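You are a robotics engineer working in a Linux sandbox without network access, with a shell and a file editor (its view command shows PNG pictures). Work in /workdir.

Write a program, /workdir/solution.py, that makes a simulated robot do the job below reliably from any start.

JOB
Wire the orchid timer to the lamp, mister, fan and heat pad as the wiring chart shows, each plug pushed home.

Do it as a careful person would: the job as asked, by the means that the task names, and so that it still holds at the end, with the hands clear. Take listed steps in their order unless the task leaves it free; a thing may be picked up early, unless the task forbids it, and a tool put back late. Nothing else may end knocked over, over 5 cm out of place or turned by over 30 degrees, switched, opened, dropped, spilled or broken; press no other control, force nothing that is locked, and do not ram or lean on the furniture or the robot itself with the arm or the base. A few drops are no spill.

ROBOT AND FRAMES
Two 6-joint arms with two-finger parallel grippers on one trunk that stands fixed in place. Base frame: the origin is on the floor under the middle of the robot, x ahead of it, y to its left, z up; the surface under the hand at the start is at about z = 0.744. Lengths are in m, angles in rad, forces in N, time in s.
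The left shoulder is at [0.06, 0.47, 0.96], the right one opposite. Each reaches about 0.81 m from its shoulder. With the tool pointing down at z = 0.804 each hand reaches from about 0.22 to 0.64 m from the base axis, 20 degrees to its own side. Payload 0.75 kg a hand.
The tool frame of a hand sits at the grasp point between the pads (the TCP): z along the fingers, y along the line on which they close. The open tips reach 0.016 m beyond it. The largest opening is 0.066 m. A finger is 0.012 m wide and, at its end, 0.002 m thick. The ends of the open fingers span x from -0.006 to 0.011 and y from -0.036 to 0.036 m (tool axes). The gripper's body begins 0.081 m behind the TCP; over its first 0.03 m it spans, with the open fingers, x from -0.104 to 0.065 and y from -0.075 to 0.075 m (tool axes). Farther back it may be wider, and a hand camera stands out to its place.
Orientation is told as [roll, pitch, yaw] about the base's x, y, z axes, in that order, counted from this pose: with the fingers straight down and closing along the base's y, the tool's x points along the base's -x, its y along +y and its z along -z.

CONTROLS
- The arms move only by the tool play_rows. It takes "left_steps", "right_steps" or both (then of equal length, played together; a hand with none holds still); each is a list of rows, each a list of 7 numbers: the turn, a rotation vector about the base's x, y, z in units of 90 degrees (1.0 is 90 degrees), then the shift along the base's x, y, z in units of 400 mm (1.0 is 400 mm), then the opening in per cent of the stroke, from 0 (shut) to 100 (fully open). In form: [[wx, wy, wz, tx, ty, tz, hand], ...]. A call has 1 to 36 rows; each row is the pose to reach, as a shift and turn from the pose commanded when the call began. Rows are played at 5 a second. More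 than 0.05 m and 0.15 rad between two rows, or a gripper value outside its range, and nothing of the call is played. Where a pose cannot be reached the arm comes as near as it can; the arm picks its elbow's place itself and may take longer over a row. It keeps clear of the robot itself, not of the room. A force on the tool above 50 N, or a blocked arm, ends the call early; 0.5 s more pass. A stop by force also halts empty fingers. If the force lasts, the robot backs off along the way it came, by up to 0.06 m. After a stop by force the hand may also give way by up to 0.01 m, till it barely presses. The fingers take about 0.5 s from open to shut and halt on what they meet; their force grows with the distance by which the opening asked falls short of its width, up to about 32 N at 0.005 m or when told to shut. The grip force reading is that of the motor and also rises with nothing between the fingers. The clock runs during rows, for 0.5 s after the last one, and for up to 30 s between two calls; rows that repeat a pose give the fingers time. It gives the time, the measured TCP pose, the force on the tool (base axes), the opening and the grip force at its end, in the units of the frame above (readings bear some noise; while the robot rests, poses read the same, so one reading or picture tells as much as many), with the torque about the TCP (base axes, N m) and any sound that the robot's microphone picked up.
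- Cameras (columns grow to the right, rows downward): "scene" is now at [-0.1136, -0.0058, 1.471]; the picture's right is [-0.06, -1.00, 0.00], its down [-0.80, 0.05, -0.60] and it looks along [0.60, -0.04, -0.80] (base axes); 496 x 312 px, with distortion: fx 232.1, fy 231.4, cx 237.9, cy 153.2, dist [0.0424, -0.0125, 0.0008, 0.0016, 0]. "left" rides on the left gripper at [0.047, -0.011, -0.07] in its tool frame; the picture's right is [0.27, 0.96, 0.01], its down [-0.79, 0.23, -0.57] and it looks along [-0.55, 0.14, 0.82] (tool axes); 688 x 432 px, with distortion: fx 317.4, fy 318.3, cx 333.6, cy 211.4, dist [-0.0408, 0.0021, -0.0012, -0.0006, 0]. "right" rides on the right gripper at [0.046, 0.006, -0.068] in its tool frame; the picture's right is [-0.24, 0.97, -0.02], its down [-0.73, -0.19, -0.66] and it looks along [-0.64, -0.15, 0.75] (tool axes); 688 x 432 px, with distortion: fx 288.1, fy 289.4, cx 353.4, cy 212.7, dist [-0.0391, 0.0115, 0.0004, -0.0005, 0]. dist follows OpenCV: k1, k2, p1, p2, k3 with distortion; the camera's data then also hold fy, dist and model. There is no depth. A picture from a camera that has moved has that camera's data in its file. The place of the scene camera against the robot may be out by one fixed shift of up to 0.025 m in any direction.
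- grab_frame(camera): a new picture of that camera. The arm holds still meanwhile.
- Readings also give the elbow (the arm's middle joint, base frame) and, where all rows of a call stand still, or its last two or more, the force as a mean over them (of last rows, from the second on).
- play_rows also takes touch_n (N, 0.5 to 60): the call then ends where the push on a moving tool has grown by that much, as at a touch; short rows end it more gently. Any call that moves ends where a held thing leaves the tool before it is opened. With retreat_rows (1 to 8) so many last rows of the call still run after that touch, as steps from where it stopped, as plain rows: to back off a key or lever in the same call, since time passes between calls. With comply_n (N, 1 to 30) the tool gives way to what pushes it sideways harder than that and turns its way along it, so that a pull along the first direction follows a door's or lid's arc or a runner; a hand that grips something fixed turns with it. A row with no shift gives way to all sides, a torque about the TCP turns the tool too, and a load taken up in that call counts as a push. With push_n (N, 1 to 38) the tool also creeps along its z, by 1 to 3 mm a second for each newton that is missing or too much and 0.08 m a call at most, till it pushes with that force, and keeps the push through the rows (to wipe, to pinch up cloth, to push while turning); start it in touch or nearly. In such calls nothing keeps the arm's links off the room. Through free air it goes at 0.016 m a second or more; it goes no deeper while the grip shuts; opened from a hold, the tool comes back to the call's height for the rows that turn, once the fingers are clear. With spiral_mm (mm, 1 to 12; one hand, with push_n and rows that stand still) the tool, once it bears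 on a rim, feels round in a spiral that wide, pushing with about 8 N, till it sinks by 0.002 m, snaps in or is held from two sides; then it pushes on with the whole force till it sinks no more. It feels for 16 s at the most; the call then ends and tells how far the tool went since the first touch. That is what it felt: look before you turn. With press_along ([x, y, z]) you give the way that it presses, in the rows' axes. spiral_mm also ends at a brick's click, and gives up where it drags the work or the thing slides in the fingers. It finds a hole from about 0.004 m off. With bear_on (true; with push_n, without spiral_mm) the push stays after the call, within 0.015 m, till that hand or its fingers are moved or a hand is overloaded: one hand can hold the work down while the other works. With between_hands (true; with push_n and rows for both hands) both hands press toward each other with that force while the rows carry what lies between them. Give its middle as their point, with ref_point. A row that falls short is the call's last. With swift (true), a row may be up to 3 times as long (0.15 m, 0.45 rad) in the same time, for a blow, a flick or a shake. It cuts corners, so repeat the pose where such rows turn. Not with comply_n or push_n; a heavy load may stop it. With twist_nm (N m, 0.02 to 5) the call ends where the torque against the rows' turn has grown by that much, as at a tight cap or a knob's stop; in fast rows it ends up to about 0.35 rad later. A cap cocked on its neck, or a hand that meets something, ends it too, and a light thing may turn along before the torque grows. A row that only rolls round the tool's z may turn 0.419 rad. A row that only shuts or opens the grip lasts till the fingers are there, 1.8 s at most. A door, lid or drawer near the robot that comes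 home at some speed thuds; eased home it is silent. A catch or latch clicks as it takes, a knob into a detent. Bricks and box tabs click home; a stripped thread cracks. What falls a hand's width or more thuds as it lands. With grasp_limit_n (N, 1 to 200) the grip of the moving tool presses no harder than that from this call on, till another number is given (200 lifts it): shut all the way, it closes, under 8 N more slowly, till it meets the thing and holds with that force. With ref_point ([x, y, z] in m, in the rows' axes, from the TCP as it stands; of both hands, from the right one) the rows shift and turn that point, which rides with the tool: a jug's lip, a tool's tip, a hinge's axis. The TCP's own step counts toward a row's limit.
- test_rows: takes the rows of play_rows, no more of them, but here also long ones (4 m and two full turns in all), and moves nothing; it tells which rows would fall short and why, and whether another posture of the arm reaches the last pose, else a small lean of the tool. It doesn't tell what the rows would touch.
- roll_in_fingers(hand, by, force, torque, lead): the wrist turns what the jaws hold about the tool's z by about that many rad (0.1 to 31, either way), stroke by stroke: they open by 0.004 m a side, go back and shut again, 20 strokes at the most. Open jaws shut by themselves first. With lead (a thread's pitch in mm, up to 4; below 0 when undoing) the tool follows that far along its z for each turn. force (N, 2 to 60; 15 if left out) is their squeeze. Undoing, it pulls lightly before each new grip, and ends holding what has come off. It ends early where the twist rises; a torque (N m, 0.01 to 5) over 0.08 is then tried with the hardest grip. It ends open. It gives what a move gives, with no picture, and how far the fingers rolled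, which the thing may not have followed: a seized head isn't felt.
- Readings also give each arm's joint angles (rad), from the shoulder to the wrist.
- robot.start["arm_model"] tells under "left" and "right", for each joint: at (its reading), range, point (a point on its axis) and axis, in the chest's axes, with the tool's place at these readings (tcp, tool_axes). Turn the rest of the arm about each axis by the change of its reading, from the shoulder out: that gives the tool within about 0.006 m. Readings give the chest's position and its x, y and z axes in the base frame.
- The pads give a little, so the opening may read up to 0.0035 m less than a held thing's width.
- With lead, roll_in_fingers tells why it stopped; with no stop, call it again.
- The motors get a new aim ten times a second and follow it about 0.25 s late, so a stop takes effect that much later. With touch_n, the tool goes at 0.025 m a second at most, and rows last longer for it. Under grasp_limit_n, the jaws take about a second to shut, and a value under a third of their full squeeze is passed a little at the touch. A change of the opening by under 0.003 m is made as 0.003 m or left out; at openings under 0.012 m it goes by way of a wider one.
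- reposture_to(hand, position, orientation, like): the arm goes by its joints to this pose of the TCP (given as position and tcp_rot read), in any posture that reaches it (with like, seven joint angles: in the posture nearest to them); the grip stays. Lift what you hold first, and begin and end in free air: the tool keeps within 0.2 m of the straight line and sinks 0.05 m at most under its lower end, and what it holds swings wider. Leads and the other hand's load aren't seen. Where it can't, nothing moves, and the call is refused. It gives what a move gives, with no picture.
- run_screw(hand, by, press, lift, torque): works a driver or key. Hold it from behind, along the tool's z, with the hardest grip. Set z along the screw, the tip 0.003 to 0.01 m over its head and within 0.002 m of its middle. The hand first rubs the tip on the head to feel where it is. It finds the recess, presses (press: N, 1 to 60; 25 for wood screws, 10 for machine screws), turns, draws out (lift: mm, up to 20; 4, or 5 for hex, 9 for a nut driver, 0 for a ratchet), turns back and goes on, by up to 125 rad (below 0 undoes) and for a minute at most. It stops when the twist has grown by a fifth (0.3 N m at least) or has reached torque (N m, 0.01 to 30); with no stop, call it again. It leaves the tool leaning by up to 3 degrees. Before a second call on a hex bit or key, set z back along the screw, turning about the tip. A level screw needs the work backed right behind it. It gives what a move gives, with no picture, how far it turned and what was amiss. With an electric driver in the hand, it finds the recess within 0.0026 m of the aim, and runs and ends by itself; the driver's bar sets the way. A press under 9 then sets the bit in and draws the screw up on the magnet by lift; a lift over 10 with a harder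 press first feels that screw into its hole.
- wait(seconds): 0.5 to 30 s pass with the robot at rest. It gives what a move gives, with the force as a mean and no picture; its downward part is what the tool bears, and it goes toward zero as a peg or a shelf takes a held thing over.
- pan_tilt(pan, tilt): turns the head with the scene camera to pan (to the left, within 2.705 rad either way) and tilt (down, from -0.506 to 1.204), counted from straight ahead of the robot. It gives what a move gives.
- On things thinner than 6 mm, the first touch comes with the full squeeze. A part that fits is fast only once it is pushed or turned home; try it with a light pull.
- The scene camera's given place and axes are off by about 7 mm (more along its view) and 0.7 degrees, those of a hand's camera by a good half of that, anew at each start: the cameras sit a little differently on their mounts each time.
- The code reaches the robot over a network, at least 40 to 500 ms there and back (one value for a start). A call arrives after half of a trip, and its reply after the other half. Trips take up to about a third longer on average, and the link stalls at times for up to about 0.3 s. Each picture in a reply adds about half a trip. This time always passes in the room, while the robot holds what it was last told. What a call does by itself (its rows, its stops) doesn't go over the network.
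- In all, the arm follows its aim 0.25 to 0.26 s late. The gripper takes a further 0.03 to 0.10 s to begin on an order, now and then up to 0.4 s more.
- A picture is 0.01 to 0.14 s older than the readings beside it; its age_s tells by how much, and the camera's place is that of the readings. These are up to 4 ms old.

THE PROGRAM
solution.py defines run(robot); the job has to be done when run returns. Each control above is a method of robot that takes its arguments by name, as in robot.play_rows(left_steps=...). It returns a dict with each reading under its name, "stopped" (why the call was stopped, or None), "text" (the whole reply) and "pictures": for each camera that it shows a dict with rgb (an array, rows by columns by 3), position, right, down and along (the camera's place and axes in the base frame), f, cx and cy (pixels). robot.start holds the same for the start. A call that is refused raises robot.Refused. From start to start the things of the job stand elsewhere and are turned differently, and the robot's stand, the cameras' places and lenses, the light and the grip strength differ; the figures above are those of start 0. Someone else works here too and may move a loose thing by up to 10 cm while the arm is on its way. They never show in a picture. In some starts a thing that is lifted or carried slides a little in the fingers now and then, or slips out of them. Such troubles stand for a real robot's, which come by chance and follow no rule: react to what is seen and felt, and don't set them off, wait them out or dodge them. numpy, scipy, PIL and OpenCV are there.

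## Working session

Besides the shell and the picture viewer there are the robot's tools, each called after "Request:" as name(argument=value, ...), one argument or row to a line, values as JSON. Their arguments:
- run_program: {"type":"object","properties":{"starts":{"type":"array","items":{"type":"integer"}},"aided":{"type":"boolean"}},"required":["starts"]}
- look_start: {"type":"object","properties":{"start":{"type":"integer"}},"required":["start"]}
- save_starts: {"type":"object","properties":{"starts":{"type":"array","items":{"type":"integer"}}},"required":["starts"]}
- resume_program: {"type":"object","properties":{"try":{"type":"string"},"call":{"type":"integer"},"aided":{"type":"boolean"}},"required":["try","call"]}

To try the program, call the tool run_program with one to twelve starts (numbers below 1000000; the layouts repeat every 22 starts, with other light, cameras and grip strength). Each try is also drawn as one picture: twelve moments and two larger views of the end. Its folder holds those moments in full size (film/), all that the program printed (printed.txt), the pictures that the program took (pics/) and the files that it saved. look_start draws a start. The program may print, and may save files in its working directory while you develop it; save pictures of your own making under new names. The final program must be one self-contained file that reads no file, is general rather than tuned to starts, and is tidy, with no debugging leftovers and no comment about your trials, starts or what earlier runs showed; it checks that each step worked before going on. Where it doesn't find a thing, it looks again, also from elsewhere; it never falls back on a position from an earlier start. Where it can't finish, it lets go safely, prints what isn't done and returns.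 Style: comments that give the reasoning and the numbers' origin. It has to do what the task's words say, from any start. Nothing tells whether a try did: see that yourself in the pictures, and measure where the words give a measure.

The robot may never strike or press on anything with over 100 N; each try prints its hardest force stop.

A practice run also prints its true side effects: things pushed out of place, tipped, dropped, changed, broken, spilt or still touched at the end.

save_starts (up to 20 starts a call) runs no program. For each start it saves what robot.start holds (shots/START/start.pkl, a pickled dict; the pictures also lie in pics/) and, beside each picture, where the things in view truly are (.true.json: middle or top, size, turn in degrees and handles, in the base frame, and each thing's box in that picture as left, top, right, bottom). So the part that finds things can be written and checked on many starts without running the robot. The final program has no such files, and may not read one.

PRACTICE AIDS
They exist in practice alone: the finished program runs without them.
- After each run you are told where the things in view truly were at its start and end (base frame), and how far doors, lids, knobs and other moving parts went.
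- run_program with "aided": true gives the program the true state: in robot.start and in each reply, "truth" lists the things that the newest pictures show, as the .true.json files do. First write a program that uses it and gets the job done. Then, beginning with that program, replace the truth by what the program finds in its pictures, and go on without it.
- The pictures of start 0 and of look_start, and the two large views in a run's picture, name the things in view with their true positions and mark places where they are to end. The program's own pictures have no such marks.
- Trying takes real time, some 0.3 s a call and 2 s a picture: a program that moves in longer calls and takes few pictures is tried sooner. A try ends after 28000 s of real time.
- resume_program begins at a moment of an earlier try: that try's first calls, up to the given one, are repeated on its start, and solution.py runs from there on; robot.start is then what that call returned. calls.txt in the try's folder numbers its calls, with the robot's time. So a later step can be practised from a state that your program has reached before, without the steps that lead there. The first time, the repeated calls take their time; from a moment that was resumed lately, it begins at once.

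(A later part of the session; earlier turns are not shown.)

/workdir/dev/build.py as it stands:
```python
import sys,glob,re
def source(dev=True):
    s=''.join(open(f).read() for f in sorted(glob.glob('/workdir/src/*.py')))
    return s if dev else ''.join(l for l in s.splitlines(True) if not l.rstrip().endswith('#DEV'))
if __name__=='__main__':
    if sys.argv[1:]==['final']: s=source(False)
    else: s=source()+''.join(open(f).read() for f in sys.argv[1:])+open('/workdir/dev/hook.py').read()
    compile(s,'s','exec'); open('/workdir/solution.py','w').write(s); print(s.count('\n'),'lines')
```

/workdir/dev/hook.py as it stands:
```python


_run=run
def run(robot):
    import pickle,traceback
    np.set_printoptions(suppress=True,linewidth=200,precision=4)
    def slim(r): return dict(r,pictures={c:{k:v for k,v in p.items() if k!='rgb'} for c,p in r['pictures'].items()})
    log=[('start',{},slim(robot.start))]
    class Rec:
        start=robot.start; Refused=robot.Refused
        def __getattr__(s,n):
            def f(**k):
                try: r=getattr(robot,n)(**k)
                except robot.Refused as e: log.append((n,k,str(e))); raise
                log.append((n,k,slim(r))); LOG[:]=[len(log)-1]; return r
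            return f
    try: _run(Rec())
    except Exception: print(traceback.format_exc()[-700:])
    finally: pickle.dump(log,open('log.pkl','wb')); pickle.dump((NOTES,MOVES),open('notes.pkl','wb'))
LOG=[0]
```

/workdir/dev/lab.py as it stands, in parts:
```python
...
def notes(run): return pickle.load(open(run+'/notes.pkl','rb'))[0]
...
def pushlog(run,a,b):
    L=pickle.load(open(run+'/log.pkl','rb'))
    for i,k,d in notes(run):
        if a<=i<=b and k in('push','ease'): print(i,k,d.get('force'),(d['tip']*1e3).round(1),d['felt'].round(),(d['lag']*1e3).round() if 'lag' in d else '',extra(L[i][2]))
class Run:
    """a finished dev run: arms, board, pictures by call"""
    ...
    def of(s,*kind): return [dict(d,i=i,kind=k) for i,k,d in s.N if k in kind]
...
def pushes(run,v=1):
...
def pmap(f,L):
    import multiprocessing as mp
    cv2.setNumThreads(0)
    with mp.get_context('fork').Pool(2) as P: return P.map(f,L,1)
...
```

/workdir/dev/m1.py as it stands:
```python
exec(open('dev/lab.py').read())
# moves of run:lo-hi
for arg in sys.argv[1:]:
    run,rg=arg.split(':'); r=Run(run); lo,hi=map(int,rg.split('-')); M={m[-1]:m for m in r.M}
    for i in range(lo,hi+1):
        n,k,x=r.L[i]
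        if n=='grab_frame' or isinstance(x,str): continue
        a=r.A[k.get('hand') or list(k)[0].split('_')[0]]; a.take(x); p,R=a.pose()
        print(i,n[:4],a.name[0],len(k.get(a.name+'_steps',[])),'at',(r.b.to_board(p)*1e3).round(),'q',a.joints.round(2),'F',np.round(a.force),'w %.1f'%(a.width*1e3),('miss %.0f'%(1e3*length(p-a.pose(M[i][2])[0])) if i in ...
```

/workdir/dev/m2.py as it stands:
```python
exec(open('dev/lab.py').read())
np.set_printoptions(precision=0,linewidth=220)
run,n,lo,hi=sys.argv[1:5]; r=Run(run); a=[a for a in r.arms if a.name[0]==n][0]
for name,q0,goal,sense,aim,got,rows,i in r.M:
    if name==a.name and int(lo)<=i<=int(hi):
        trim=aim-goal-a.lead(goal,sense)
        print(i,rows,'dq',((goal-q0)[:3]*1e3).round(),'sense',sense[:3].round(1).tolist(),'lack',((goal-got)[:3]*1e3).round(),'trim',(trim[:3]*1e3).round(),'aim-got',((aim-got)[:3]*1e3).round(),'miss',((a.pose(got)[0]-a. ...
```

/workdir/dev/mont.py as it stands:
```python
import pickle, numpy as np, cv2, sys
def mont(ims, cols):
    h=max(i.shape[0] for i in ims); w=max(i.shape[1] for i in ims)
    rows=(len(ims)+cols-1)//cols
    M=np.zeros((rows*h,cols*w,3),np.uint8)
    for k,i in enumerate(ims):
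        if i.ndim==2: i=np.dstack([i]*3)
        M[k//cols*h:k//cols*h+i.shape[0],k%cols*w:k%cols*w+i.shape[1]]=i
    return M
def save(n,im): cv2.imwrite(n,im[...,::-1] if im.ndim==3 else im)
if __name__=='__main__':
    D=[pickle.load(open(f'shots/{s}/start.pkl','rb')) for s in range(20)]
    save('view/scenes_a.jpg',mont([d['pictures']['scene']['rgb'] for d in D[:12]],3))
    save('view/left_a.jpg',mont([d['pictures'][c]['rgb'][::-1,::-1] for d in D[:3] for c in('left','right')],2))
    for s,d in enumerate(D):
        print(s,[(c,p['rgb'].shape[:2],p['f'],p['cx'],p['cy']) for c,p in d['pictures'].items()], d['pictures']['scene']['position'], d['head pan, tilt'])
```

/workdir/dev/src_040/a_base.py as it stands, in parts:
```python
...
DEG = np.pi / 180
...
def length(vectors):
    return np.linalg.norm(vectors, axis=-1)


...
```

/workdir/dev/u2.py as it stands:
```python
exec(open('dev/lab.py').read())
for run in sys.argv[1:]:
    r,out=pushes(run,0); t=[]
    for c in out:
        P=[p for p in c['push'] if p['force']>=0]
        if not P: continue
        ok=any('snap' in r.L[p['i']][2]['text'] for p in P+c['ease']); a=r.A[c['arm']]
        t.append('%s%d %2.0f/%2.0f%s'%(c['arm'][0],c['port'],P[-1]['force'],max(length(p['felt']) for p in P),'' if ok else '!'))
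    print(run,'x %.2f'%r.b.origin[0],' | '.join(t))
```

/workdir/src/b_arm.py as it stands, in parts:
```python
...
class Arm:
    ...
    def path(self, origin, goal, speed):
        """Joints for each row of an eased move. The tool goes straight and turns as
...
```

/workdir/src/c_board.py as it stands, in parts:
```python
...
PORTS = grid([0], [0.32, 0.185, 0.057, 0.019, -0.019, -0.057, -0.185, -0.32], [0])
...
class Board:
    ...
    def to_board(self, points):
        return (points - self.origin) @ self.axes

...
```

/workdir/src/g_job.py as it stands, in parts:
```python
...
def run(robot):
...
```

```bash
cd /workdir && python3 dev/q10.py 042s881444:60,88,136,186,236,266,331,469,495,649 && python3 dev/u2.py 042s881444 && python3 - <<'EOF'
exec(open('dev/lab.py').read())
r=Run('042s881444'); pushlog(r.run,275,315)
for d in r.of('hold','check','front'):
    if 266<d['i']<290: print({k:v for k,v in d.items() if k not in('axes','before')})
EOF
python3 dev/m1.py 042s881444:468-480 | cut -c1-200;  python3 dev/m2.py 042s881444 r 466 480
```

```text
042s881444 x 0.53 l1 17/28 | l0 16/28 | r2 14/30 | l3 22/40! | l3 17/34 | r5 14/27 | r7 10/24 | r4 14/37 | r6 10/36
282 push 0.0 [-1.1  1.1 -0.4] [-3.  6.  2.] [ -2. -11. -14.   1.  -0.  -4.] []
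283 push 1.0 [1.3 0.9 0.4] [-9. 13.  2.] [ -7.  -7. -22.   3.   4.  -4.] []
284 push 2.0 [1.6 0.3 0.6] [-6.  5.  2.] [-16.  -5. -26.   0.   1.  -4.] []
285 push 3.0 [ 2.4 -0.7  0.2] [-13.  16.   4.] [-22.  -9. -18.  -8.  -6.  -1.] []
286 push 5.0 [ 2.9 -0.8 -0.9] [-17.  16.   8.] [-42.  -2. -21. -13.  -4.  -0.] []
287 push 6.5 [ 3.4 -0.5 -0.9] [-13.   8.  -6.] [-62. -43.  -8. -18. -19.   2.] []
288 push 8.0 [ 4.4 -0.8 -0.9] [-24.  22.   6.] [-54. -11. -27. -12. -14. -15.] []
289 push 8.0 [ 4.3 -0.7 -1.1] [  1. -15.  -2.] [-75. -44.  -5. -15.  -9.  -1.] []
290 push 9.5 [ 4.4 -0.7 -0.9] [-22.  14.  -1.] [-75. -21. -22. -23. -15.   6.] []
291 push 11.0 [ 5.2 -1.2 -1.1] [-23.  16.   7.] [-81. -13. -14. -26. -26.  -3.] []
292 push 12.5 [ 5.1 -0.8 -1.3] [  1. -17.  -7.] [-72. -52. -24. -21. -10.  -7.] []
293 push 14.0 [ 5.6 -1.4 -1.1] [-27.  20.   2.] [-89. -20. -32. -23. -16.  -2.] []
294 push 15.5 [ 5.8 -1.3 -1.2] [-20.   9.  12.] [-95.  -8. -25. -19. -12. -14.] []
295 push 17.0 [ 5.9 -1.3 -1.3] [-18.   9.   4.] [-81. -23. -49. -13.  -9. -16.] []
296 push 18.5 [ 5.8 -1.4 -1.3] [-21.  10.   5.] [-86. -10. -61. -14.  -5. -15.] []
297 push 20.0 [ 5.8 -1.5 -1.2] [-30.  26.   1.] [-83. -27. -30. -18. -36. -17.] []
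298 push 21.5 [ 6.  -0.4 -0.8] [-3.  3.  5.] [ -0. -25. -10.   0.   2.  -1.] ['stopped in row 2 (left hand): the force on the tool passed its limit at 50 N (the readings are from after the stop); the commanded pose is now the measured one']
300 ease None [ 5.9 -0.4 -0.8] [-2.  2.  5.]  []
301 push -5.0 [ 5.8  0.2 -0.8] [ 14. -11.  -1.] [ 44. -42.  14.  -1.  -7.   4.] []
302 push -6.5 [ 5.7  0.4 -0.9] [ 18. -16.  -5.] [ 46. -54.  15.   5.  -1.   8.] []
303 push -8.0 [ 5.8  0.6 -0.7] [ 19. -10.  -4.] [ 78. -40.  -5.  10.  16.   9.] []
304 push -9.5 [ 5.7  0.7 -0.6] [ 20. -14.  -3.] [ 68. -39.   8.  10.  16.  10.] []
305 push -11.0 [-54.5 -39.9  -1.1] [-2.  2. -5.] [-16. -46. -11.  -2.   4.   7.] []
{'arm': 'left', 'centre': array([0.0003, 0.0039, 0.0109]), 'width': 0.0123, 'i': 274, 'kind': 'hold'}
{'arm': 'left', 'port': 3, 'tilt': np.float64(0.3073751043777422), 'lean': np.float64(0.3490658503988659), 'i': 277, 'kind': 'front'}
{'arm': 'left', 'call': 278, 'centre': array([0.0002, 0.    , 0.0104]), 'share': np.float32(0.92105263), 'i': 278, 'kind': 'check'}
468 play r 18 at [-116. -209.   47.] q [ 0.5   0.37  1.99  0.12  0.53 -0.31] F [-5. -3.  2.] w 66.0 miss 4 
470 play r 9 at [ -76. -238.    0.] q [ 0.38  0.54  1.91  0.28  0.42 -0.6 ] F [-6. -3.  4.] w 21.5 miss 2 
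471 play r 2 at [ -76. -238.   -0.] q [ 0.38  0.54  1.91  0.28  0.42 -0.6 ] F [-6. -2.  3.] w 21.5 miss 2 
472 play r 2 at [ -73. -239.    0.] q [ 0.38  0.54  1.91  0.3   0.41 -0.62] F [-2.  0. -2.] w 21.5 miss 1 
474 play r 3 at [ -71. -239.   -8.] q [ 0.38  0.56  1.9   0.31  0.38 -0.62] F [-13.  -7.  23.] w 22.0 miss 8 
475 play r 8 at [ -76. -244.   81.] q [ 0.37  0.34  1.9   0.21  0.61 -0.52] F [ 1.  0. -5.] w 21.5 miss 1  trouble
476 play r 17 at [-312. -378.  303.] q [ 0.16 -0.55  2.05 -0.    1.64  0.16] F [ 1.  0. -2.] w 66.0 miss 1 
477 repo r 0 at [-312. -378.  303.] q [ 0.16 -0.55  2.05 -0.    1.64  0.16] F [ 0. -0. -1.] w 66.0  
478 play r 15 at [-241. -432.  221.] q [-0.32 -0.03  1.95  0.34  1.62  0.69] F [-5.  2. -1.] w 66.0 miss 2 
480 play r 27 at [-292.  -71.  220.] q [ 0.99  0.46  1.28  0.2   1.93 -0.09] F [-5. -8. -1.] w 66.0 miss 2 
468 18 dq [341. 930. -68.] sense [1.0, 1.0, -1.0] lack [-8.  9. -9.] trim [ 0. -0.  2.] aim-got [ -5.   5. -21.] miss [-4.  1.  1.] z 46
470 9 dq [-118.  170.  -80.] sense [-1.0, 1.0, -1.0] lack [-1.  2. -2.] trim [-0. -0.  2.] aim-got [ -4.  -2. -13.] miss [-2. -0. -0.] z 1
471 2 dq [-1.  2. -2.] sense [-1.0, 1.0, -1.0] lack [-0. -1. -0.] trim [-1.  0.  1.] aim-got [ -3.  -4. -11.] miss [-2. -0. -1.] z 1
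472 2 dq [-0. -1. -0.] sense [-1.0, 0.1, -1.0] lack [ 4. -0. -2.] trim [-1.  0.  1.] aim-got [  1. -16. -13.] miss [ 1. -1. -0.] z 1
474 3 dq [ 6. 44. -8.] sense [1.0, 1.0, -1.0] lack [ 6. 19. -3.] trim [0. 0. 0.] aim-got [  9.  15. -15.] miss [ 2. -1.  8.] z -16
475 8 dq [  -7. -224.   -1.] sense [-0.7, -1.0, -1.0] lack [ 0. -2.  6.] trim [1. 0. 0.] aim-got [ -1. -32.  -7.] miss [ 1. -0.  1.] z 80
476 17 dq [-215. -894.  150.] sense [-1.0, -1.0, -1.0] lack [0. 1. 0.] trim [1. 0. 0.] aim-got [ -2.  -9. -15.] miss [ 1. -1.  0.] z 303
478 15 dq [-482.  516.  -97.] sense [-1.0, 1.0, -1.0] lack [-1. -3. -0.] trim [1. 0. 0.] aim-got [ -3.  -4. -14.] miss [ 1. -1. -2.] z 223
480 27 dq [1310.  491. -669.] sense [1.0, 1.0, -1.0] lack [ 1. -1. -1.] trim [0. 0. 0.] aim-got [  4.  -5. -15.] miss [ 1.  0. -1.] z 221
```

View /workdir/view/a.png

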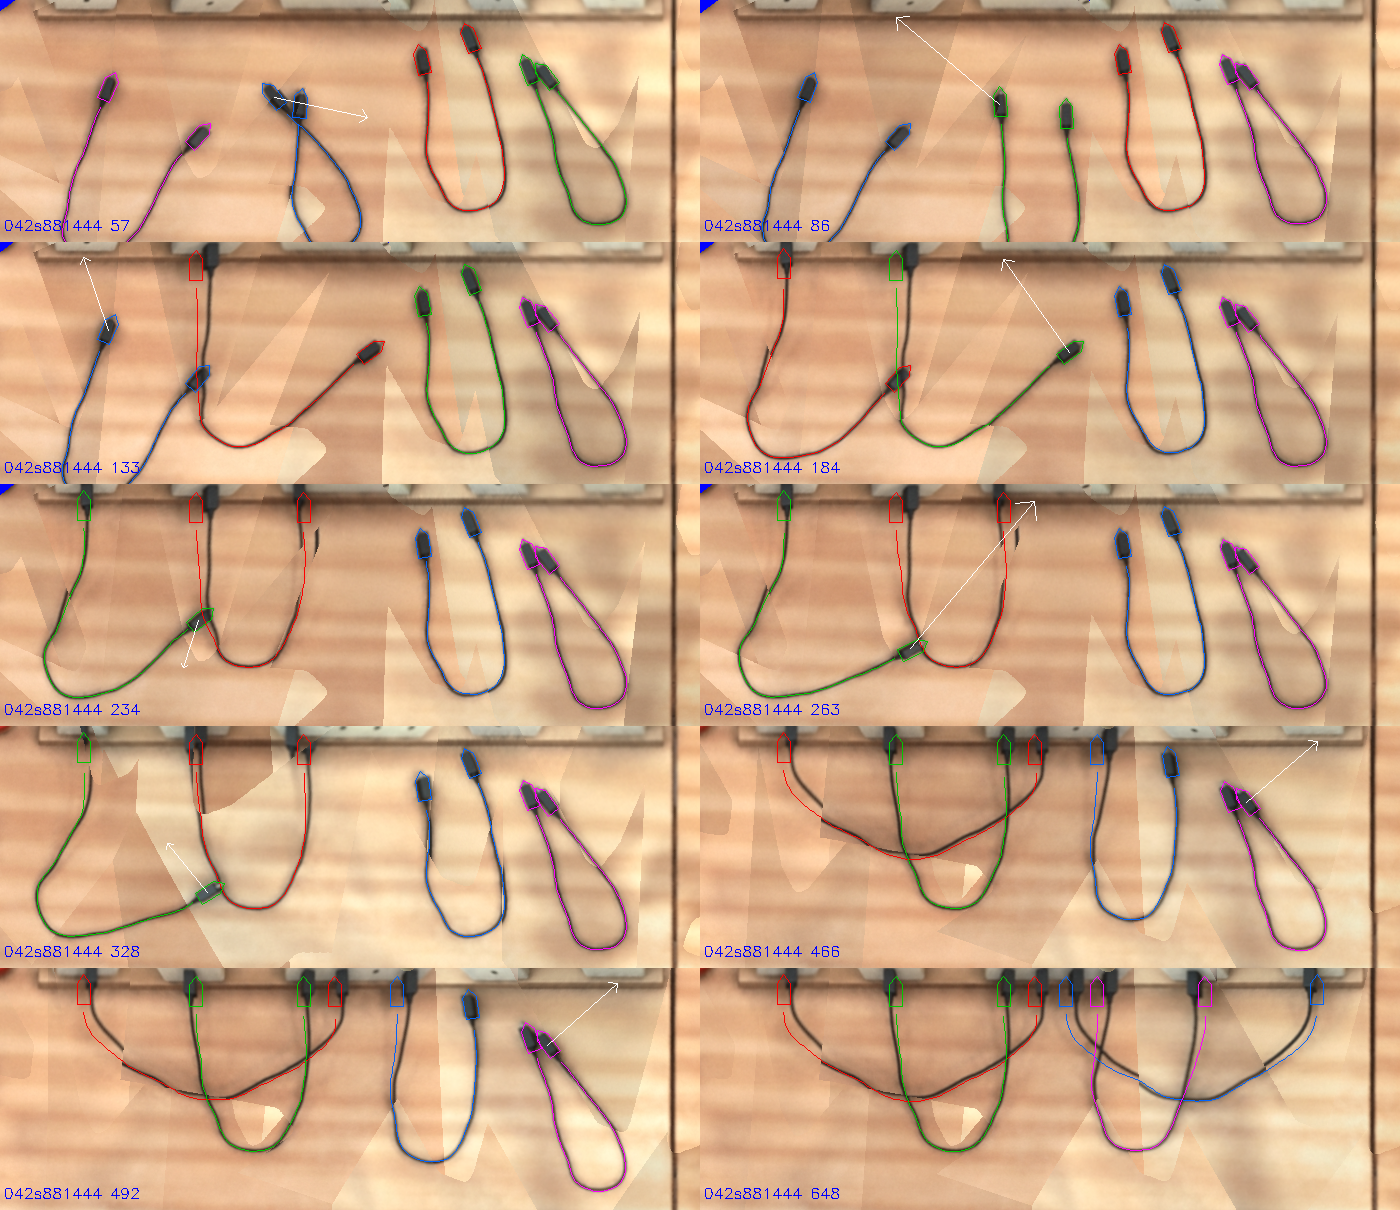

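```bash
cd /workdir && cat > dev/u3.py <<'EOF'
exec(open('dev/lab.py').read())
def one(run):
    r,out=pushes(run,0); t=[]
    for c in out:
        P=[p for p in c['push'] if p['force']>=0]
        if not P: continue
        ok=any('snap' in r.L[p['i']][2]['text'] for p in P+c['ease']); a=r.A[c['arm']]
        t.append((run[5:],c['arm'][0],c['port'],abs(r.b.to_board(a.shoulder)[1]-PORTS[c['port'],1]),P[-1]['force'],max(length(p['felt']) for p in P),ok,c['lean']/DEG,c['tilt']/DEG,length((r.b.to_board(a.shoulder)-PORTS[c['port']])[:2])))
    return t
T=sum(pmap(one,[x for x in sorted(glob.glob('runs/029_*')+glob.glob('runs/03[569]_*')+glob.glob('runs/04*')) if os.path.exists(x+'/notes.pkl')]),[])
for lo,hi in((0,.2),(.2,.3),(.3,.36),(.36,.42),(.42,.6)):
    S=[t for t in T if lo<=t[3]<hi]; print(lo,hi,len(S),'cmd',np.percentile([t[4] for t in S if t[6]],[0,25,50,75,90,100]),'felt',np.percentile([t[5] for t in S],[50,90,100]).round(),'fail',sum(not t[6] for t in S))
for t in T:
    if not t[6] or t[4]>18: print(t[:3],np.round(t[3:],2))
EOF
python3 dev/u3.py
```

```text
0 0.2 79 cmd [ 5.   9.5 12.5 15.5 19.  28. ] felt [24. 31. 37.] fail 4
0.2 0.3 62 cmd [ 5.   9.5 12.5 14.  16.  22. ] felt [24. 29. 36.] fail 0
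0.3 0.36 54 cmd [ 5.   9.5 12.5 14.  18.9 25. ] felt [25. 32. 42.] fail 1
0.36 0.42 75 cmd [ 5.   9.5 13.  15.5 17.  25. ] felt [28. 34. 45.] fail 4
0.42 0.6 96 cmd [ 5.    9.5  14.   16.25 21.65 24.5 ] felt [30. 41. 48.] fail 8
('029_start44', 'r', 2) [ 0.44 22.   34.62  1.    0.   20.08  0.6 ]
('029_start44', 'r', 5) [ 0.33 19.   24.68  1.    0.   20.26  0.53]
('029_start44', 'r', 4) [ 0.37 19.   26.    1.    0.   25.14  0.55]
('029_start45', 'l', 1) [ 0.32 19.   23.27  1.    0.   30.15  0.52]
('029_start50', 'r', 6) [ 0.23 19.   21.09  1.    5.   25.13  0.45]
('029_start50', 'r', 5) [ 0.35 19.   24.2   1.    0.   17.26  0.52]
('029_start50', 'r', 7) [ 0.09 25.   31.36  1.    5.   14.8   0.39]
('029_start50', 'r', 4) [ 0.39 25.   37.19  1.    0.    7.35  0.55]
('029_start52', 'r', 6) [ 0.3  19.   29.79  1.    0.   25.09  0.56]
('029_start52', 'l', 0) [ 0.13 19.   27.72  1.   20.   17.54  0.5 ]
('029_start52', 'r', 7) [ 0.17  0.   31.75  0.    0.   20.    0.5 ]
('029_start52', 'r', 7) [ 0.17  0.   32.27  0.    0.   20.    0.5 ]
('029_start52', 'r', 7) [ 0.17  0.   32.15  0.    0.   20.05  0.5 ]
('029_start52', 'r', 7) [ 0.17 19.   25.65  1.    0.   19.93  0.5 ]
('029_start53', 'r', 5) [ 0.38 19.   25.08  1.    0.   22.27  0.61]
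('029_start53', 'r', 6) [ 0.25 19.   23.24  1.    0.   25.09  0.54]
('029_start53', 'r', 7) [ 0.11 28.   31.99  1.    0.   17.47  0.49]
('029_start53', 'l', 0) [ 0.17 22.   24.24  1.   30.   15.33  0.37]
('029_start57', 'r', 6) [ 0.31 19.   27.52  1.    0.   25.02  0.53]
('029_start57', 'r', 5) [ 0.44 22.   35.32  1.    0.   22.43  0.62]
('029_start57', 'r', 4) [ 0.47 22.   35.46  1.   -5.   24.93  0.64]
('029_start57', 'r', 7) [ 0.17 22.   27.39  1.    0.   20.09  0.47]
('029_start57', 'l', 1) [  0.26  19.    31.86   1.   -25.    19.01   0.56]
('029_start57', 'l', 2) [ 0.39 22.   33.09  1.    5.   22.71  0.63]
('029_start57', 'l', 0) [ 0.12 25.   28.25  1.   20.   19.92  0.52]
('029_start57', 'l', 3) [ 0.42 22.   40.73  1.    5.   27.42  0.66]
('029_start62', 'l', 3) [ 0.45 22.   40.06  1.    5.   17.51  0.62]
('029_start62', 'l', 2) [ 0.41 19.   29.87  1.    0.   22.73  0.59]
('029_start62', 'r', 6) [ 0.29 19.   32.49  1.    5.   25.07  0.51]
('029_start62', 'r', 4) [ 0.45 19.   27.37  1.    0.   22.76  0.61]
('029_start62', 'r', 7) [ 0.15 19.   26.3   1.   10.   19.92  0.44]
('029_start63', 'r', 4) [ 0.4   0.   44.82  0.    0.   17.68  0.57]
('029_start63', 'r', 7) [ 0.1  28.   30.47  1.   15.   25.11  0.42]
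('029_start63', 'r', 4) [ 0.4   0.   44.44  0.    0.   17.46  0.57]
('029_start63', 'r', 4) [ 0.4   0.   44.39  0.    0.   22.78  0.57]
('029_start63', 'r', 4) [ 0.4  22.   27.26  1.    0.   22.68  0.57]
('029_start63', 'r', 6) [ 0.23 22.   31.74  1.   15.   22.72  0.47]
('029_start63', 'r', 3) [ 0.43  0.   45.17  0.    0.   22.27  0.6 ]
('029_start63', 'r', 3) [ 0.43  0.   44.55  0.    0.   22.47  0.6 ]
('029_start63', 'r', 3) [ 0.43  0.   41.99  0.    0.   17.33  0.6 ]
('029_start63', 'r', 3) [ 0.43  0.   36.89  0.    0.   17.41  0.6 ]
('029_start63', 'r', 3) [ 0.43  0.   47.62  0.    0.   19.96  0.6 ]
('029_start63', 'r', 3) [ 0.43 22.   39.1   1.    0.   14.71  0.6 ]
('029_start63', 'r', 5) [ 0.36  0.   42.14  0.    0.   24.89  0.55]
('029_start63', 'r', 5) [ 0.36 25.   29.97  1.    0.   27.46  0.55]
('029_start63', 'l', 2) [ 0.46 22.   35.18  1.   30.   24.87  0.72]
('035_start62', 'l', 2) [ 0.41 21.5  32.21  1.    0.   17.23  0.59]
('036_start67', 'r', 4) [  0.4   24.5   45.22   0.   -10.    30.11   0.67]
('036_start78', 'l', 2) [ 0.46 20.   34.65  1.    0.   22.42  0.6 ]
('036_start78', 'l', 3) [ 0.5  21.5  43.04  1.    5.   22.59  0.63]
('036_start83', 'l', 3) [ 0.53 20.   38.5   1.   10.   24.92  0.65]
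('036_start86', 'r', 4) [ 0.43 20.   37.28  1.    0.   22.42  0.61]
('036_start86', 'l', 0) [ 0.17 24.5  37.08  1.   15.   12.34  0.45]
('036_start86', 'l', 3) [ 0.47 21.5  46.18  0.   10.   12.45  0.63]
('036_start86', 'l', 3) [ 0.47 18.5  36.02  1.   10.   12.73  0.63]
('040_start11512', 'r', 5) [ 0.35 18.5  25.74  1.    0.   12.47  0.52]
('040_start1703', 'l', 2) [ 0.44 20.   37.54  1.    0.   20.56  0.55]
('040_start1703', 'l', 3) [ 0.48 23.   40.99  1.    0.    7.41  0.58]
('040_start219', 'l', 3) [ 0.46 23.   47.86  0.    5.   15.13  0.62]
('040_start682155', 'l', 3) [ 0.49 24.5  47.08  1.   15.    9.98  0.64]
('041_start45103', 'r', 7) [ 0.2   2.   10.84  0.    0.   23.19  0.64]
('042_start409', 'l', 0) [ 0.12 18.5  25.31  1.   20.   20.05  0.52]
('042_start881444', 'l', 3) [ 0.53 21.5  39.55  0.   20.   17.61  0.68]
```

```bash
cd /workdir && cp -r src dev/src_042 && python3 dev/build.py final && awk 'length>120 && !/#DEV$/{print FILENAME":"FNR": "$0}' src/*.py | sed 's#src/##' && python3 - <<'EOF'
import ast,re,collections
s=open('solution.py').read(); t=ast.parse(s)
words=collections.Counter(re.findall(r'[A-Za-z_]\w*',re.sub(r'""".*?"""|#[^\n]*','',s,flags=re.S)))
for n in ast.walk(t):
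    if isinstance(n,(ast.FunctionDef,ast.ClassDef)) and words[n.name]<2: print('unused def',n.name)
    if isinstance(n,ast.FunctionDef):
        st={x.id for x in ast.walk(n) if isinstance(x,ast.Name) and isinstance(x.ctx,ast.Store)}|{a.arg for a in n.args.args}
        ld={x.id for x in ast.walk(n) if isinstance(x,ast.Name) and isinstance(x.ctx,ast.Load)}
        if st-ld-{'_'}: print('unused local',n.name,st-ld-{'_'})
st={x.attr for x in ast.walk(t) if isinstance(x,ast.Attribute) and isinstance(x.ctx,ast.Store)}; ld={x.attr for x in ast.walk(t) if isinstance(x,ast.Attribute) and isinstance(x.ctx,ast.Load)}
print('attrs',st-ld); print([w for w in words if w.isupper() and words[w]<2])
EOF
```

```text
1910 lines
b_arm.py:10: BODY_CORNERS = np.vstack([grid([-0.104, 0.065], [-0.075, 0.075], [-0.081, -0.111]), grid([0.07], [-0.035, 0.035], [-0.06])])
b_arm.py:94:         return self.inverse(self.shoulder + (position - self.shoulder - self.errors[12:15]) @ slant, slant.T @ axes) - self.errors[:6]
b_arm.py:180:         # The spreads of shift and turn are the task's. The last unknown is how many pixels glare eats off every dark edge.
b_arm.py:248:         self.call(self.robot.reposture_to, hand=self.name, position=position.tolist(), like=np.insert(self.aim, 2, 0).tolist(),
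b_arm.py:263:             if length(np.diff(positions, axis=0)).max() < 0.2 * speed and turns.max() < 0.12 and abs(np.diff(path, axis=0)).max() < 0.2:
c_board.py:216:     parts += [ring(0.042) + centre for centre in grid([0.05], [0.25, 0.29], [0.16, 0.19, 0.22])]  # the lamp's head, however bent
c_board.py:218:               ring(0.03) + [0.04, 0.185, 0.07], ring(0.03) + [0.04, 0.185, 0.105], ring(0.008) + [0.04, 0.185, 0.125],  # the mister
c_chart.py:6:     options = grid(np.arange(-45, 46, 7.5) * DEG + board.heading, np.arange(20, 61, 5) * DEG, np.arange(-30, 31, 15) * DEG,
d_leads.py:97:         scores[plug.rules_out(centres) & ((np.cos(headings - plug.heading) > -0.7) | (scores < scores.max() - 0.08))] = 0
d_leads.py:100:         odds = (plug_cues(picture, dark, plug.centre[None], plug.axes[None], scale)[:, 0] @ [12.2, 3.5, 8.9, 1.7, 9.5, -14.6]
d_leads.py:117:     """Few views from above that together show the table before the board, as (arm, joints). They differ from call to call."""
d_leads.py:184:         unknown = (self.board.to_board(self.cells)[..., X] < TABLE_EDGE) | (self.cells[..., X] < PLATFORM_EDGE + 0.01) | (weight[2] < 1e-6)
d_leads.py:273:                      + 0.15 * abs(rest[..., Z]) / self.LEVEL + ((step * self.STEP + rest[..., X] - CABLE_LENGTH) / 0.005) ** 2)
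d_leads.py:289:             profiles = np.maximum(sample(dark, picture.project(points[:, None] + steps[:, None] * across[:, None])) - 0.4, 1e-9)
d_leads.py:325:             margin, before = most - max(total for total, chosen, _ in choices if index not in chosen), known.get((a, b), 0)
d_leads.py:336:         known = {(a, b): min(same[a].certainty, 30) for a, b in itertools.combinations(same, 2) if same[a].mate is same[b]}
d_leads.py:338:         self.discount([self.board.to_base(grid([-0.011], np.linspace(-0.38, 0.38, 40), [z])) for z in (-0.035, -0.028, -0.021, -0.014)])
d_leads.py:341:             cost, cable = self.trace(a, [b]).get(b, (np.inf, None)) if b in seated and known[a, b] > SURE else (np.inf, None)
d_leads.py:349:             if (plug in seated or (plug.doubt < 7 and len(self.plugs) < len(PORTS))) and not any(map(plug.clashes, self.plugs)):
f_plan.py:39:     """Whether the straight ways from the start to these places pass over any of the points, or end within the margin."""
f_plan.py:84:         self.over, self.port_costs, self.picking_costs = map(functools.cache, (self.over, self.port_costs, self.picking_costs))
f_plan.py:93:         (height, error), (other_height, other_error) = self.survey.height(plug.cable, index), self.survey.height(other.cable, other_index)
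f_plan.py:116:             costs += (0.1 + under) * (3 if other.port is None else 12) * passes_over(grasp.centre, places, other.cable, 0.02)
f_plan.py:124:         outline = np.vstack([grid(np.linspace(-1, 1, 6), [-1, 1], [0]) * (BODY - 0.002), grid([-0.018, 0.019], [0], [0])])
f_plan.py:140:         return self.cost_at(arm, position, axes) + crowding(hand_clearance(position, axes, NARROW, litter), least, 0.004)
f_plan.py:151:         return self.lean_costs(arm, hold_at(TILTS[:, None]), port) + (lever / 0.4) ** 4 + ((TILTS[:, None] - 0.38) / 0.25) ** 2
f_plan.py:180:                     for tilt, cost in zip(TILTS, np.min(self.port_costs(arm, plug.port) + 50 * abs(LEANS - plug.lean), 1))]
f_plan.py:183:             grasp = Plug([*plug.cable[index, :2], self.table + BODY[Z]], bearing(plug.cable[index - 1] - plug.cable[index + 1]))
f_plan.py:198:         spans = np.arange(-0.22, -0.07, 0.02), np.arange(-0.32, 0.33, 0.02), [BODY[Z] - PORT_HEIGHT], np.linspace(-0.8, 0.8, 5)
f_plan.py:207:         # The way on to the port is reckoned for all spots by the arms' reach, and for the best ones also by the room there.
f_plan.py:209:         reach_costs = np.min([strain(arm, *tool_poses) + self.port_costs(arm, port).min(1) for arm in self.arms], (0, 2))
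f_plan.py:210:         # Its cable will shift the plug by a centimetre or two and turn it by up to 60 degrees, so the spots nearby count too.
f_plan.py:217:             cost = np.min([self.table_costs(arm, hold_at(TILTS), spot, litter) + self.port_costs(arm, port).min(1) for arm in self.arms])
f_plan.py:222:             # Drawn by its cable, a plug trails behind the hand as on a stiff drawbar, which points back to where it lay.
f_plan.py:236:                     best = cheapest([best, step._replace(cost=cost, spot=Plug(places[index], turned[index]), port=port)])
f_plan.py:252:         return [plug for port, plug in self.seated.items() if plug.certainty > max(10 - 3 * self.stalls, 2) and plug.mate.port != self.partner[port]
f_plan.py:261:         near, within = (length((places - [-0.035, sides.mean()]) / (half_axes + margin)) < 1 for margin in (0.025, -0.025))
f_plan.py:271:         way, room = shares.max() * length(self.board.to_board(plug.centre) - PORTS[port]), -0.04 - self.board.to_board(other.centre)[X]
f_plan.py:278:         winding = turning(plug.cable) + wrap(plug.heading - self.board.heading) - wrap(plug.mate.heading - self.board.heading)
f_plan.py:279:         return (min(self.seating(plug, port, alone=alone).cost, 14) + 15 * length(self.board.to_board(plug.centre) - PORTS[port])
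f_plan.py:287:         stuck = {plug for plug in self.loose if all(self.picking_costs(arm, plug, True).min() == np.inf for arm in self.arms)}
f_plan.py:288:         harm = {(plug, port, last): self.harm(plug.centre, port, last) + 2 * (plug in stuck) for plug, port in pairs for last in (False, True)}
f_plan.py:290:         # If a lead's ends are crossed, the first takes the second along; better to a unit than in among the timer's plugs.
f_plan.py:292:                      + 25 * (bool(loop(plug)) and port in TIMER_PORTS) + 30 * (plug.mate in stuck and self.stalls > 0) for plug, port in pairs}
f_plan.py:300:                      if len(owed) < 2 + (self.stalls > 2) and {plug, plug.mate} <= loose and {port, self.partner[port]} <= free]
f_plan.py:306:                 cost += (effort[plug, port] + sum(harm[other, port, last] + sweep[plug, port, other] for other in loose - {plug})
g_job.py:21:         return self.hold.tool_pose(self.mouth + self.board.axes @ (place - self.tip), self.board.axes @ turn(X, -self.lean))
g_job.py:37:         aim = arm.aim_for(arm.joints, arm.joints_for(*self.tool_pose(self.pin()[X] + np.copysign(0.002, force[X]), *line)))
g_job.py:71:             # Sideways the hand follows the pin. Up and down the plug can pivot between the pads, so it follows only half.
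g_job.py:129:             way = max([way] + [[detour, goal] for detour in detours], key=lambda way: min(clearances(way).min(), enough))
g_job.py:204:             merit = (10 * comfortable(joints) + 300 * np.minimum(hand_clearance(places, axes, FULL_OPENING, solids), 0.012)
g_job.py:238:                       and {plug.port, plug.mate.port} in map(set, self.wiring) and {plug.port, plug.mate.port} <= set(self.snapped)]
g_job.py:280:         (start, start_axes), (end, end_axes) = (step.hold.tool_pose(place.centre, place.axes) for place in (step.grasp, step.spot))
g_job.py:412:         print(f"Not finished: {trouble}. Still without a plug that is home: {', '.join(undone) or 'no port, but the pairing is in doubt'}.")
unused def run
attrs set()
['DIST_L2']
```

```bash
cd /workdir && ls && wc -l src/*.py solution.py && awk 'length>120 && !/#DEV$/{print FILENAME":"FNR": "$0}' src/*.py
```

```text
dev
pics
runs
shots
solution.py
src
start0
view
   127 src/a_base.py
   310 src/b_arm.py
   220 src/c_board.py
    56 src/c_chart.py
   355 src/d_leads.py
   106 src/e_close.py
   348 src/f_plan.py
   414 src/g_job.py
  1910 solution.py
  3846 total
src/b_arm.py:10: BODY_CORNERS = np.vstack([grid([-0.104, 0.065], [-0.075, 0.075], [-0.081, -0.111]), grid([0.07], [-0.035, 0.035], [-0.06])])
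src/b_arm.py:94:         return self.inverse(self.shoulder + (position - self.shoulder - self.errors[12:15]) @ slant, slant.T @ axes) - self.errors[:6]
src/b_arm.py:180:         # The spreads of shift and turn are the task's. The last unknown is how many pixels glare eats off every dark edge.
src/b_arm.py:248:         self.call(self.robot.reposture_to, hand=self.name, position=position.tolist(), like=np.insert(self.aim, 2, 0).tolist(),
src/b_arm.py:263:             if length(np.diff(positions, axis=0)).max() < 0.2 * speed and turns.max() < 0.12 and abs(np.diff(path, axis=0)).max() < 0.2:
src/c_board.py:216:     parts += [ring(0.042) + centre for centre in grid([0.05], [0.25, 0.29], [0.16, 0.19, 0.22])]  # the lamp's head, however bent
src/c_board.py:218:               ring(0.03) + [0.04, 0.185, 0.07], ring(0.03) + [0.04, 0.185, 0.105], ring(0.008) + [0.04, 0.185, 0.125],  # the mister
src/c_chart.py:6:     options = grid(np.arange(-45, 46, 7.5) * DEG + board.heading, np.arange(20, 61, 5) * DEG, np.arange(-30, 31, 15) * DEG,
src/d_leads.py:97:         scores[plug.rules_out(centres) & ((np.cos(headings - plug.heading) > -0.7) | (scores < scores.max() - 0.08))] = 0
src/d_leads.py:100:         odds = (plug_cues(picture, dark, plug.centre[None], plug.axes[None], scale)[:, 0] @ [12.2, 3.5, 8.9, 1.7, 9.5, -14.6]
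src/d_leads.py:117:     """Few views from above that together show the table before the board, as (arm, joints). They differ from call to call."""
src/d_leads.py:184:         unknown = (self.board.to_board(self.cells)[..., X] < TABLE_EDGE) | (self.cells[..., X] < PLATFORM_EDGE + 0.01) | (weight[2] < 1e-6)
src/d_leads.py:273:                      + 0.15 * abs(rest[..., Z]) / self.LEVEL + ((step * self.STEP + rest[..., X] - CABLE_LENGTH) / 0.005) ** 2)
src/d_leads.py:289:             profiles = np.maximum(sample(dark, picture.project(points[:, None] + steps[:, None] * across[:, None])) - 0.4, 1e-9)
src/d_leads.py:325:             margin, before = most - max(total for total, chosen, _ in choices if index not in chosen), known.get((a, b), 0)
src/d_leads.py:336:         known = {(a, b): min(same[a].certainty, 30) for a, b in itertools.combinations(same, 2) if same[a].mate is same[b]}
src/d_leads.py:338:         self.discount([self.board.to_base(grid([-0.011], np.linspace(-0.38, 0.38, 40), [z])) for z in (-0.035, -0.028, -0.021, -0.014)])
src/d_leads.py:341:             cost, cable = self.trace(a, [b]).get(b, (np.inf, None)) if b in seated and known[a, b] > SURE else (np.inf, None)
src/d_leads.py:349:             if (plug in seated or (plug.doubt < 7 and len(self.plugs) < len(PORTS))) and not any(map(plug.clashes, self.plugs)):
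src/f_plan.py:39:     """Whether the straight ways from the start to these places pass over any of the points, or end within the margin."""
src/f_plan.py:84:         self.over, self.port_costs, self.picking_costs = map(functools.cache, (self.over, self.port_costs, self.picking_costs))
src/f_plan.py:93:         (height, error), (other_height, other_error) = self.survey.height(plug.cable, index), self.survey.height(other.cable, other_index)
src/f_plan.py:116:             costs += (0.1 + under) * (3 if other.port is None else 12) * passes_over(grasp.centre, places, other.cable, 0.02)
src/f_plan.py:124:         outline = np.vstack([grid(np.linspace(-1, 1, 6), [-1, 1], [0]) * (BODY - 0.002), grid([-0.018, 0.019], [0], [0])])
src/f_plan.py:140:         return self.cost_at(arm, position, axes) + crowding(hand_clearance(position, axes, NARROW, litter), least, 0.004)
src/f_plan.py:151:         return self.lean_costs(arm, hold_at(TILTS[:, None]), port) + (lever / 0.4) ** 4 + ((TILTS[:, None] - 0.38) / 0.25) ** 2
src/f_plan.py:180:                     for tilt, cost in zip(TILTS, np.min(self.port_costs(arm, plug.port) + 50 * abs(LEANS - plug.lean), 1))]
src/f_plan.py:183:             grasp = Plug([*plug.cable[index, :2], self.table + BODY[Z]], bearing(plug.cable[index - 1] - plug.cable[index + 1]))
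src/f_plan.py:198:         spans = np.arange(-0.22, -0.07, 0.02), np.arange(-0.32, 0.33, 0.02), [BODY[Z] - PORT_HEIGHT], np.linspace(-0.8, 0.8, 5)
src/f_plan.py:207:         # The way on to the port is reckoned for all spots by the arms' reach, and for the best ones also by the room there.
src/f_plan.py:209:         reach_costs = np.min([strain(arm, *tool_poses) + self.port_costs(arm, port).min(1) for arm in self.arms], (0, 2))
src/f_plan.py:210:         # Its cable will shift the plug by a centimetre or two and turn it by up to 60 degrees, so the spots nearby count too.
src/f_plan.py:217:             cost = np.min([self.table_costs(arm, hold_at(TILTS), spot, litter) + self.port_costs(arm, port).min(1) for arm in self.arms])
src/f_plan.py:222:             # Drawn by its cable, a plug trails behind the hand as on a stiff drawbar, which points back to where it lay.
src/f_plan.py:236:                     best = cheapest([best, step._replace(cost=cost, spot=Plug(places[index], turned[index]), port=port)])
src/f_plan.py:252:         return [plug for port, plug in self.seated.items() if plug.certainty > max(10 - 3 * self.stalls, 2) and plug.mate.port != self.partner[port]
src/f_plan.py:261:         near, within = (length((places - [-0.035, sides.mean()]) / (half_axes + margin)) < 1 for margin in (0.025, -0.025))
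src/f_plan.py:271:         way, room = shares.max() * length(self.board.to_board(plug.centre) - PORTS[port]), -0.04 - self.board.to_board(other.centre)[X]
src/f_plan.py:278:         winding = turning(plug.cable) + wrap(plug.heading - self.board.heading) - wrap(plug.mate.heading - self.board.heading)
src/f_plan.py:279:         return (min(self.seating(plug, port, alone=alone).cost, 14) + 15 * length(self.board.to_board(plug.centre) - PORTS[port])
src/f_plan.py:287:         stuck = {plug for plug in self.loose if all(self.picking_costs(arm, plug, True).min() == np.inf for arm in self.arms)}
src/f_plan.py:288:         harm = {(plug, port, last): self.harm(plug.centre, port, last) + 2 * (plug in stuck) for plug, port in pairs for last in (False, True)}
src/f_plan.py:290:         # If a lead's ends are crossed, the first takes the second along; better to a unit than in among the timer's plugs.
src/f_plan.py:292:                      + 25 * (bool(loop(plug)) and port in TIMER_PORTS) + 30 * (plug.mate in stuck and self.stalls > 0) for plug, port in pairs}
src/f_plan.py:300:                      if len(owed) < 2 + (self.stalls > 2) and {plug, plug.mate} <= loose and {port, self.partner[port]} <= free]
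src/f_plan.py:306:                 cost += (effort[plug, port] + sum(harm[other, port, last] + sweep[plug, port, other] for other in loose - {plug})
src/g_job.py:21:         return self.hold.tool_pose(self.mouth + self.board.axes @ (place - self.tip), self.board.axes @ turn(X, -self.lean))
src/g_job.py:37:         aim = arm.aim_for(arm.joints, arm.joints_for(*self.tool_pose(self.pin()[X] + np.copysign(0.002, force[X]), *line)))
src/g_job.py:71:             # Sideways the hand follows the pin. Up and down the plug can pivot between the pads, so it follows only half.
src/g_job.py:129:             way = max([way] + [[detour, goal] for detour in detours], key=lambda way: min(clearances(way).min(), enough))
src/g_job.py:204:             merit = (10 * comfortable(joints) + 300 * np.minimum(hand_clearance(places, axes, FULL_OPENING, solids), 0.012)
src/g_job.py:238:                       and {plug.port, plug.mate.port} in map(set, self.wiring) and {plug.port, plug.mate.port} <= set(self.snapped)]
src/g_job.py:280:         (start, start_axes), (end, end_axes) = (step.hold.tool_pose(place.centre, place.axes) for place in (step.grasp, step.spot))
src/g_job.py:412:         print(f"Not finished: {trouble}. Still without a plug that is home: {', '.join(undone) or 'no port, but the pairing is in doubt'}.")
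```

```bash
cd /workdir && cat dev/build.py && cat dev/ed.py && diff -r src dev/src_042 && echo same
```

```text
import sys,glob,re
def source(dev=True):
    s=''.join(open(f).read() for f in sorted(glob.glob('/workdir/src/*.py')))
    return s if dev else ''.join(l for l in s.splitlines(True) if not l.rstrip().endswith('#DEV'))
if __name__=='__main__':
    if sys.argv[1:]==['final']: s=source(False)
    else: s=source()+''.join(open(f).read() for f in sys.argv[1:])+open('/workdir/dev/hook.py').read()
    compile(s,'s','exec'); open('/workdir/solution.py','w').write(s); print(s.count('\n'),'lines')
def rep(f,*pairs):
    f='/workdir/'+(f if '/' in f else 'src/'+f+'.py'); s=open(f).read()
    for a,b in zip(pairs[::2],pairs[1::2]):
        assert s.count(a)==1,(f,a,s.count(a)); s=s.replace(a,b)
    open(f,'w').write(s)
same
```

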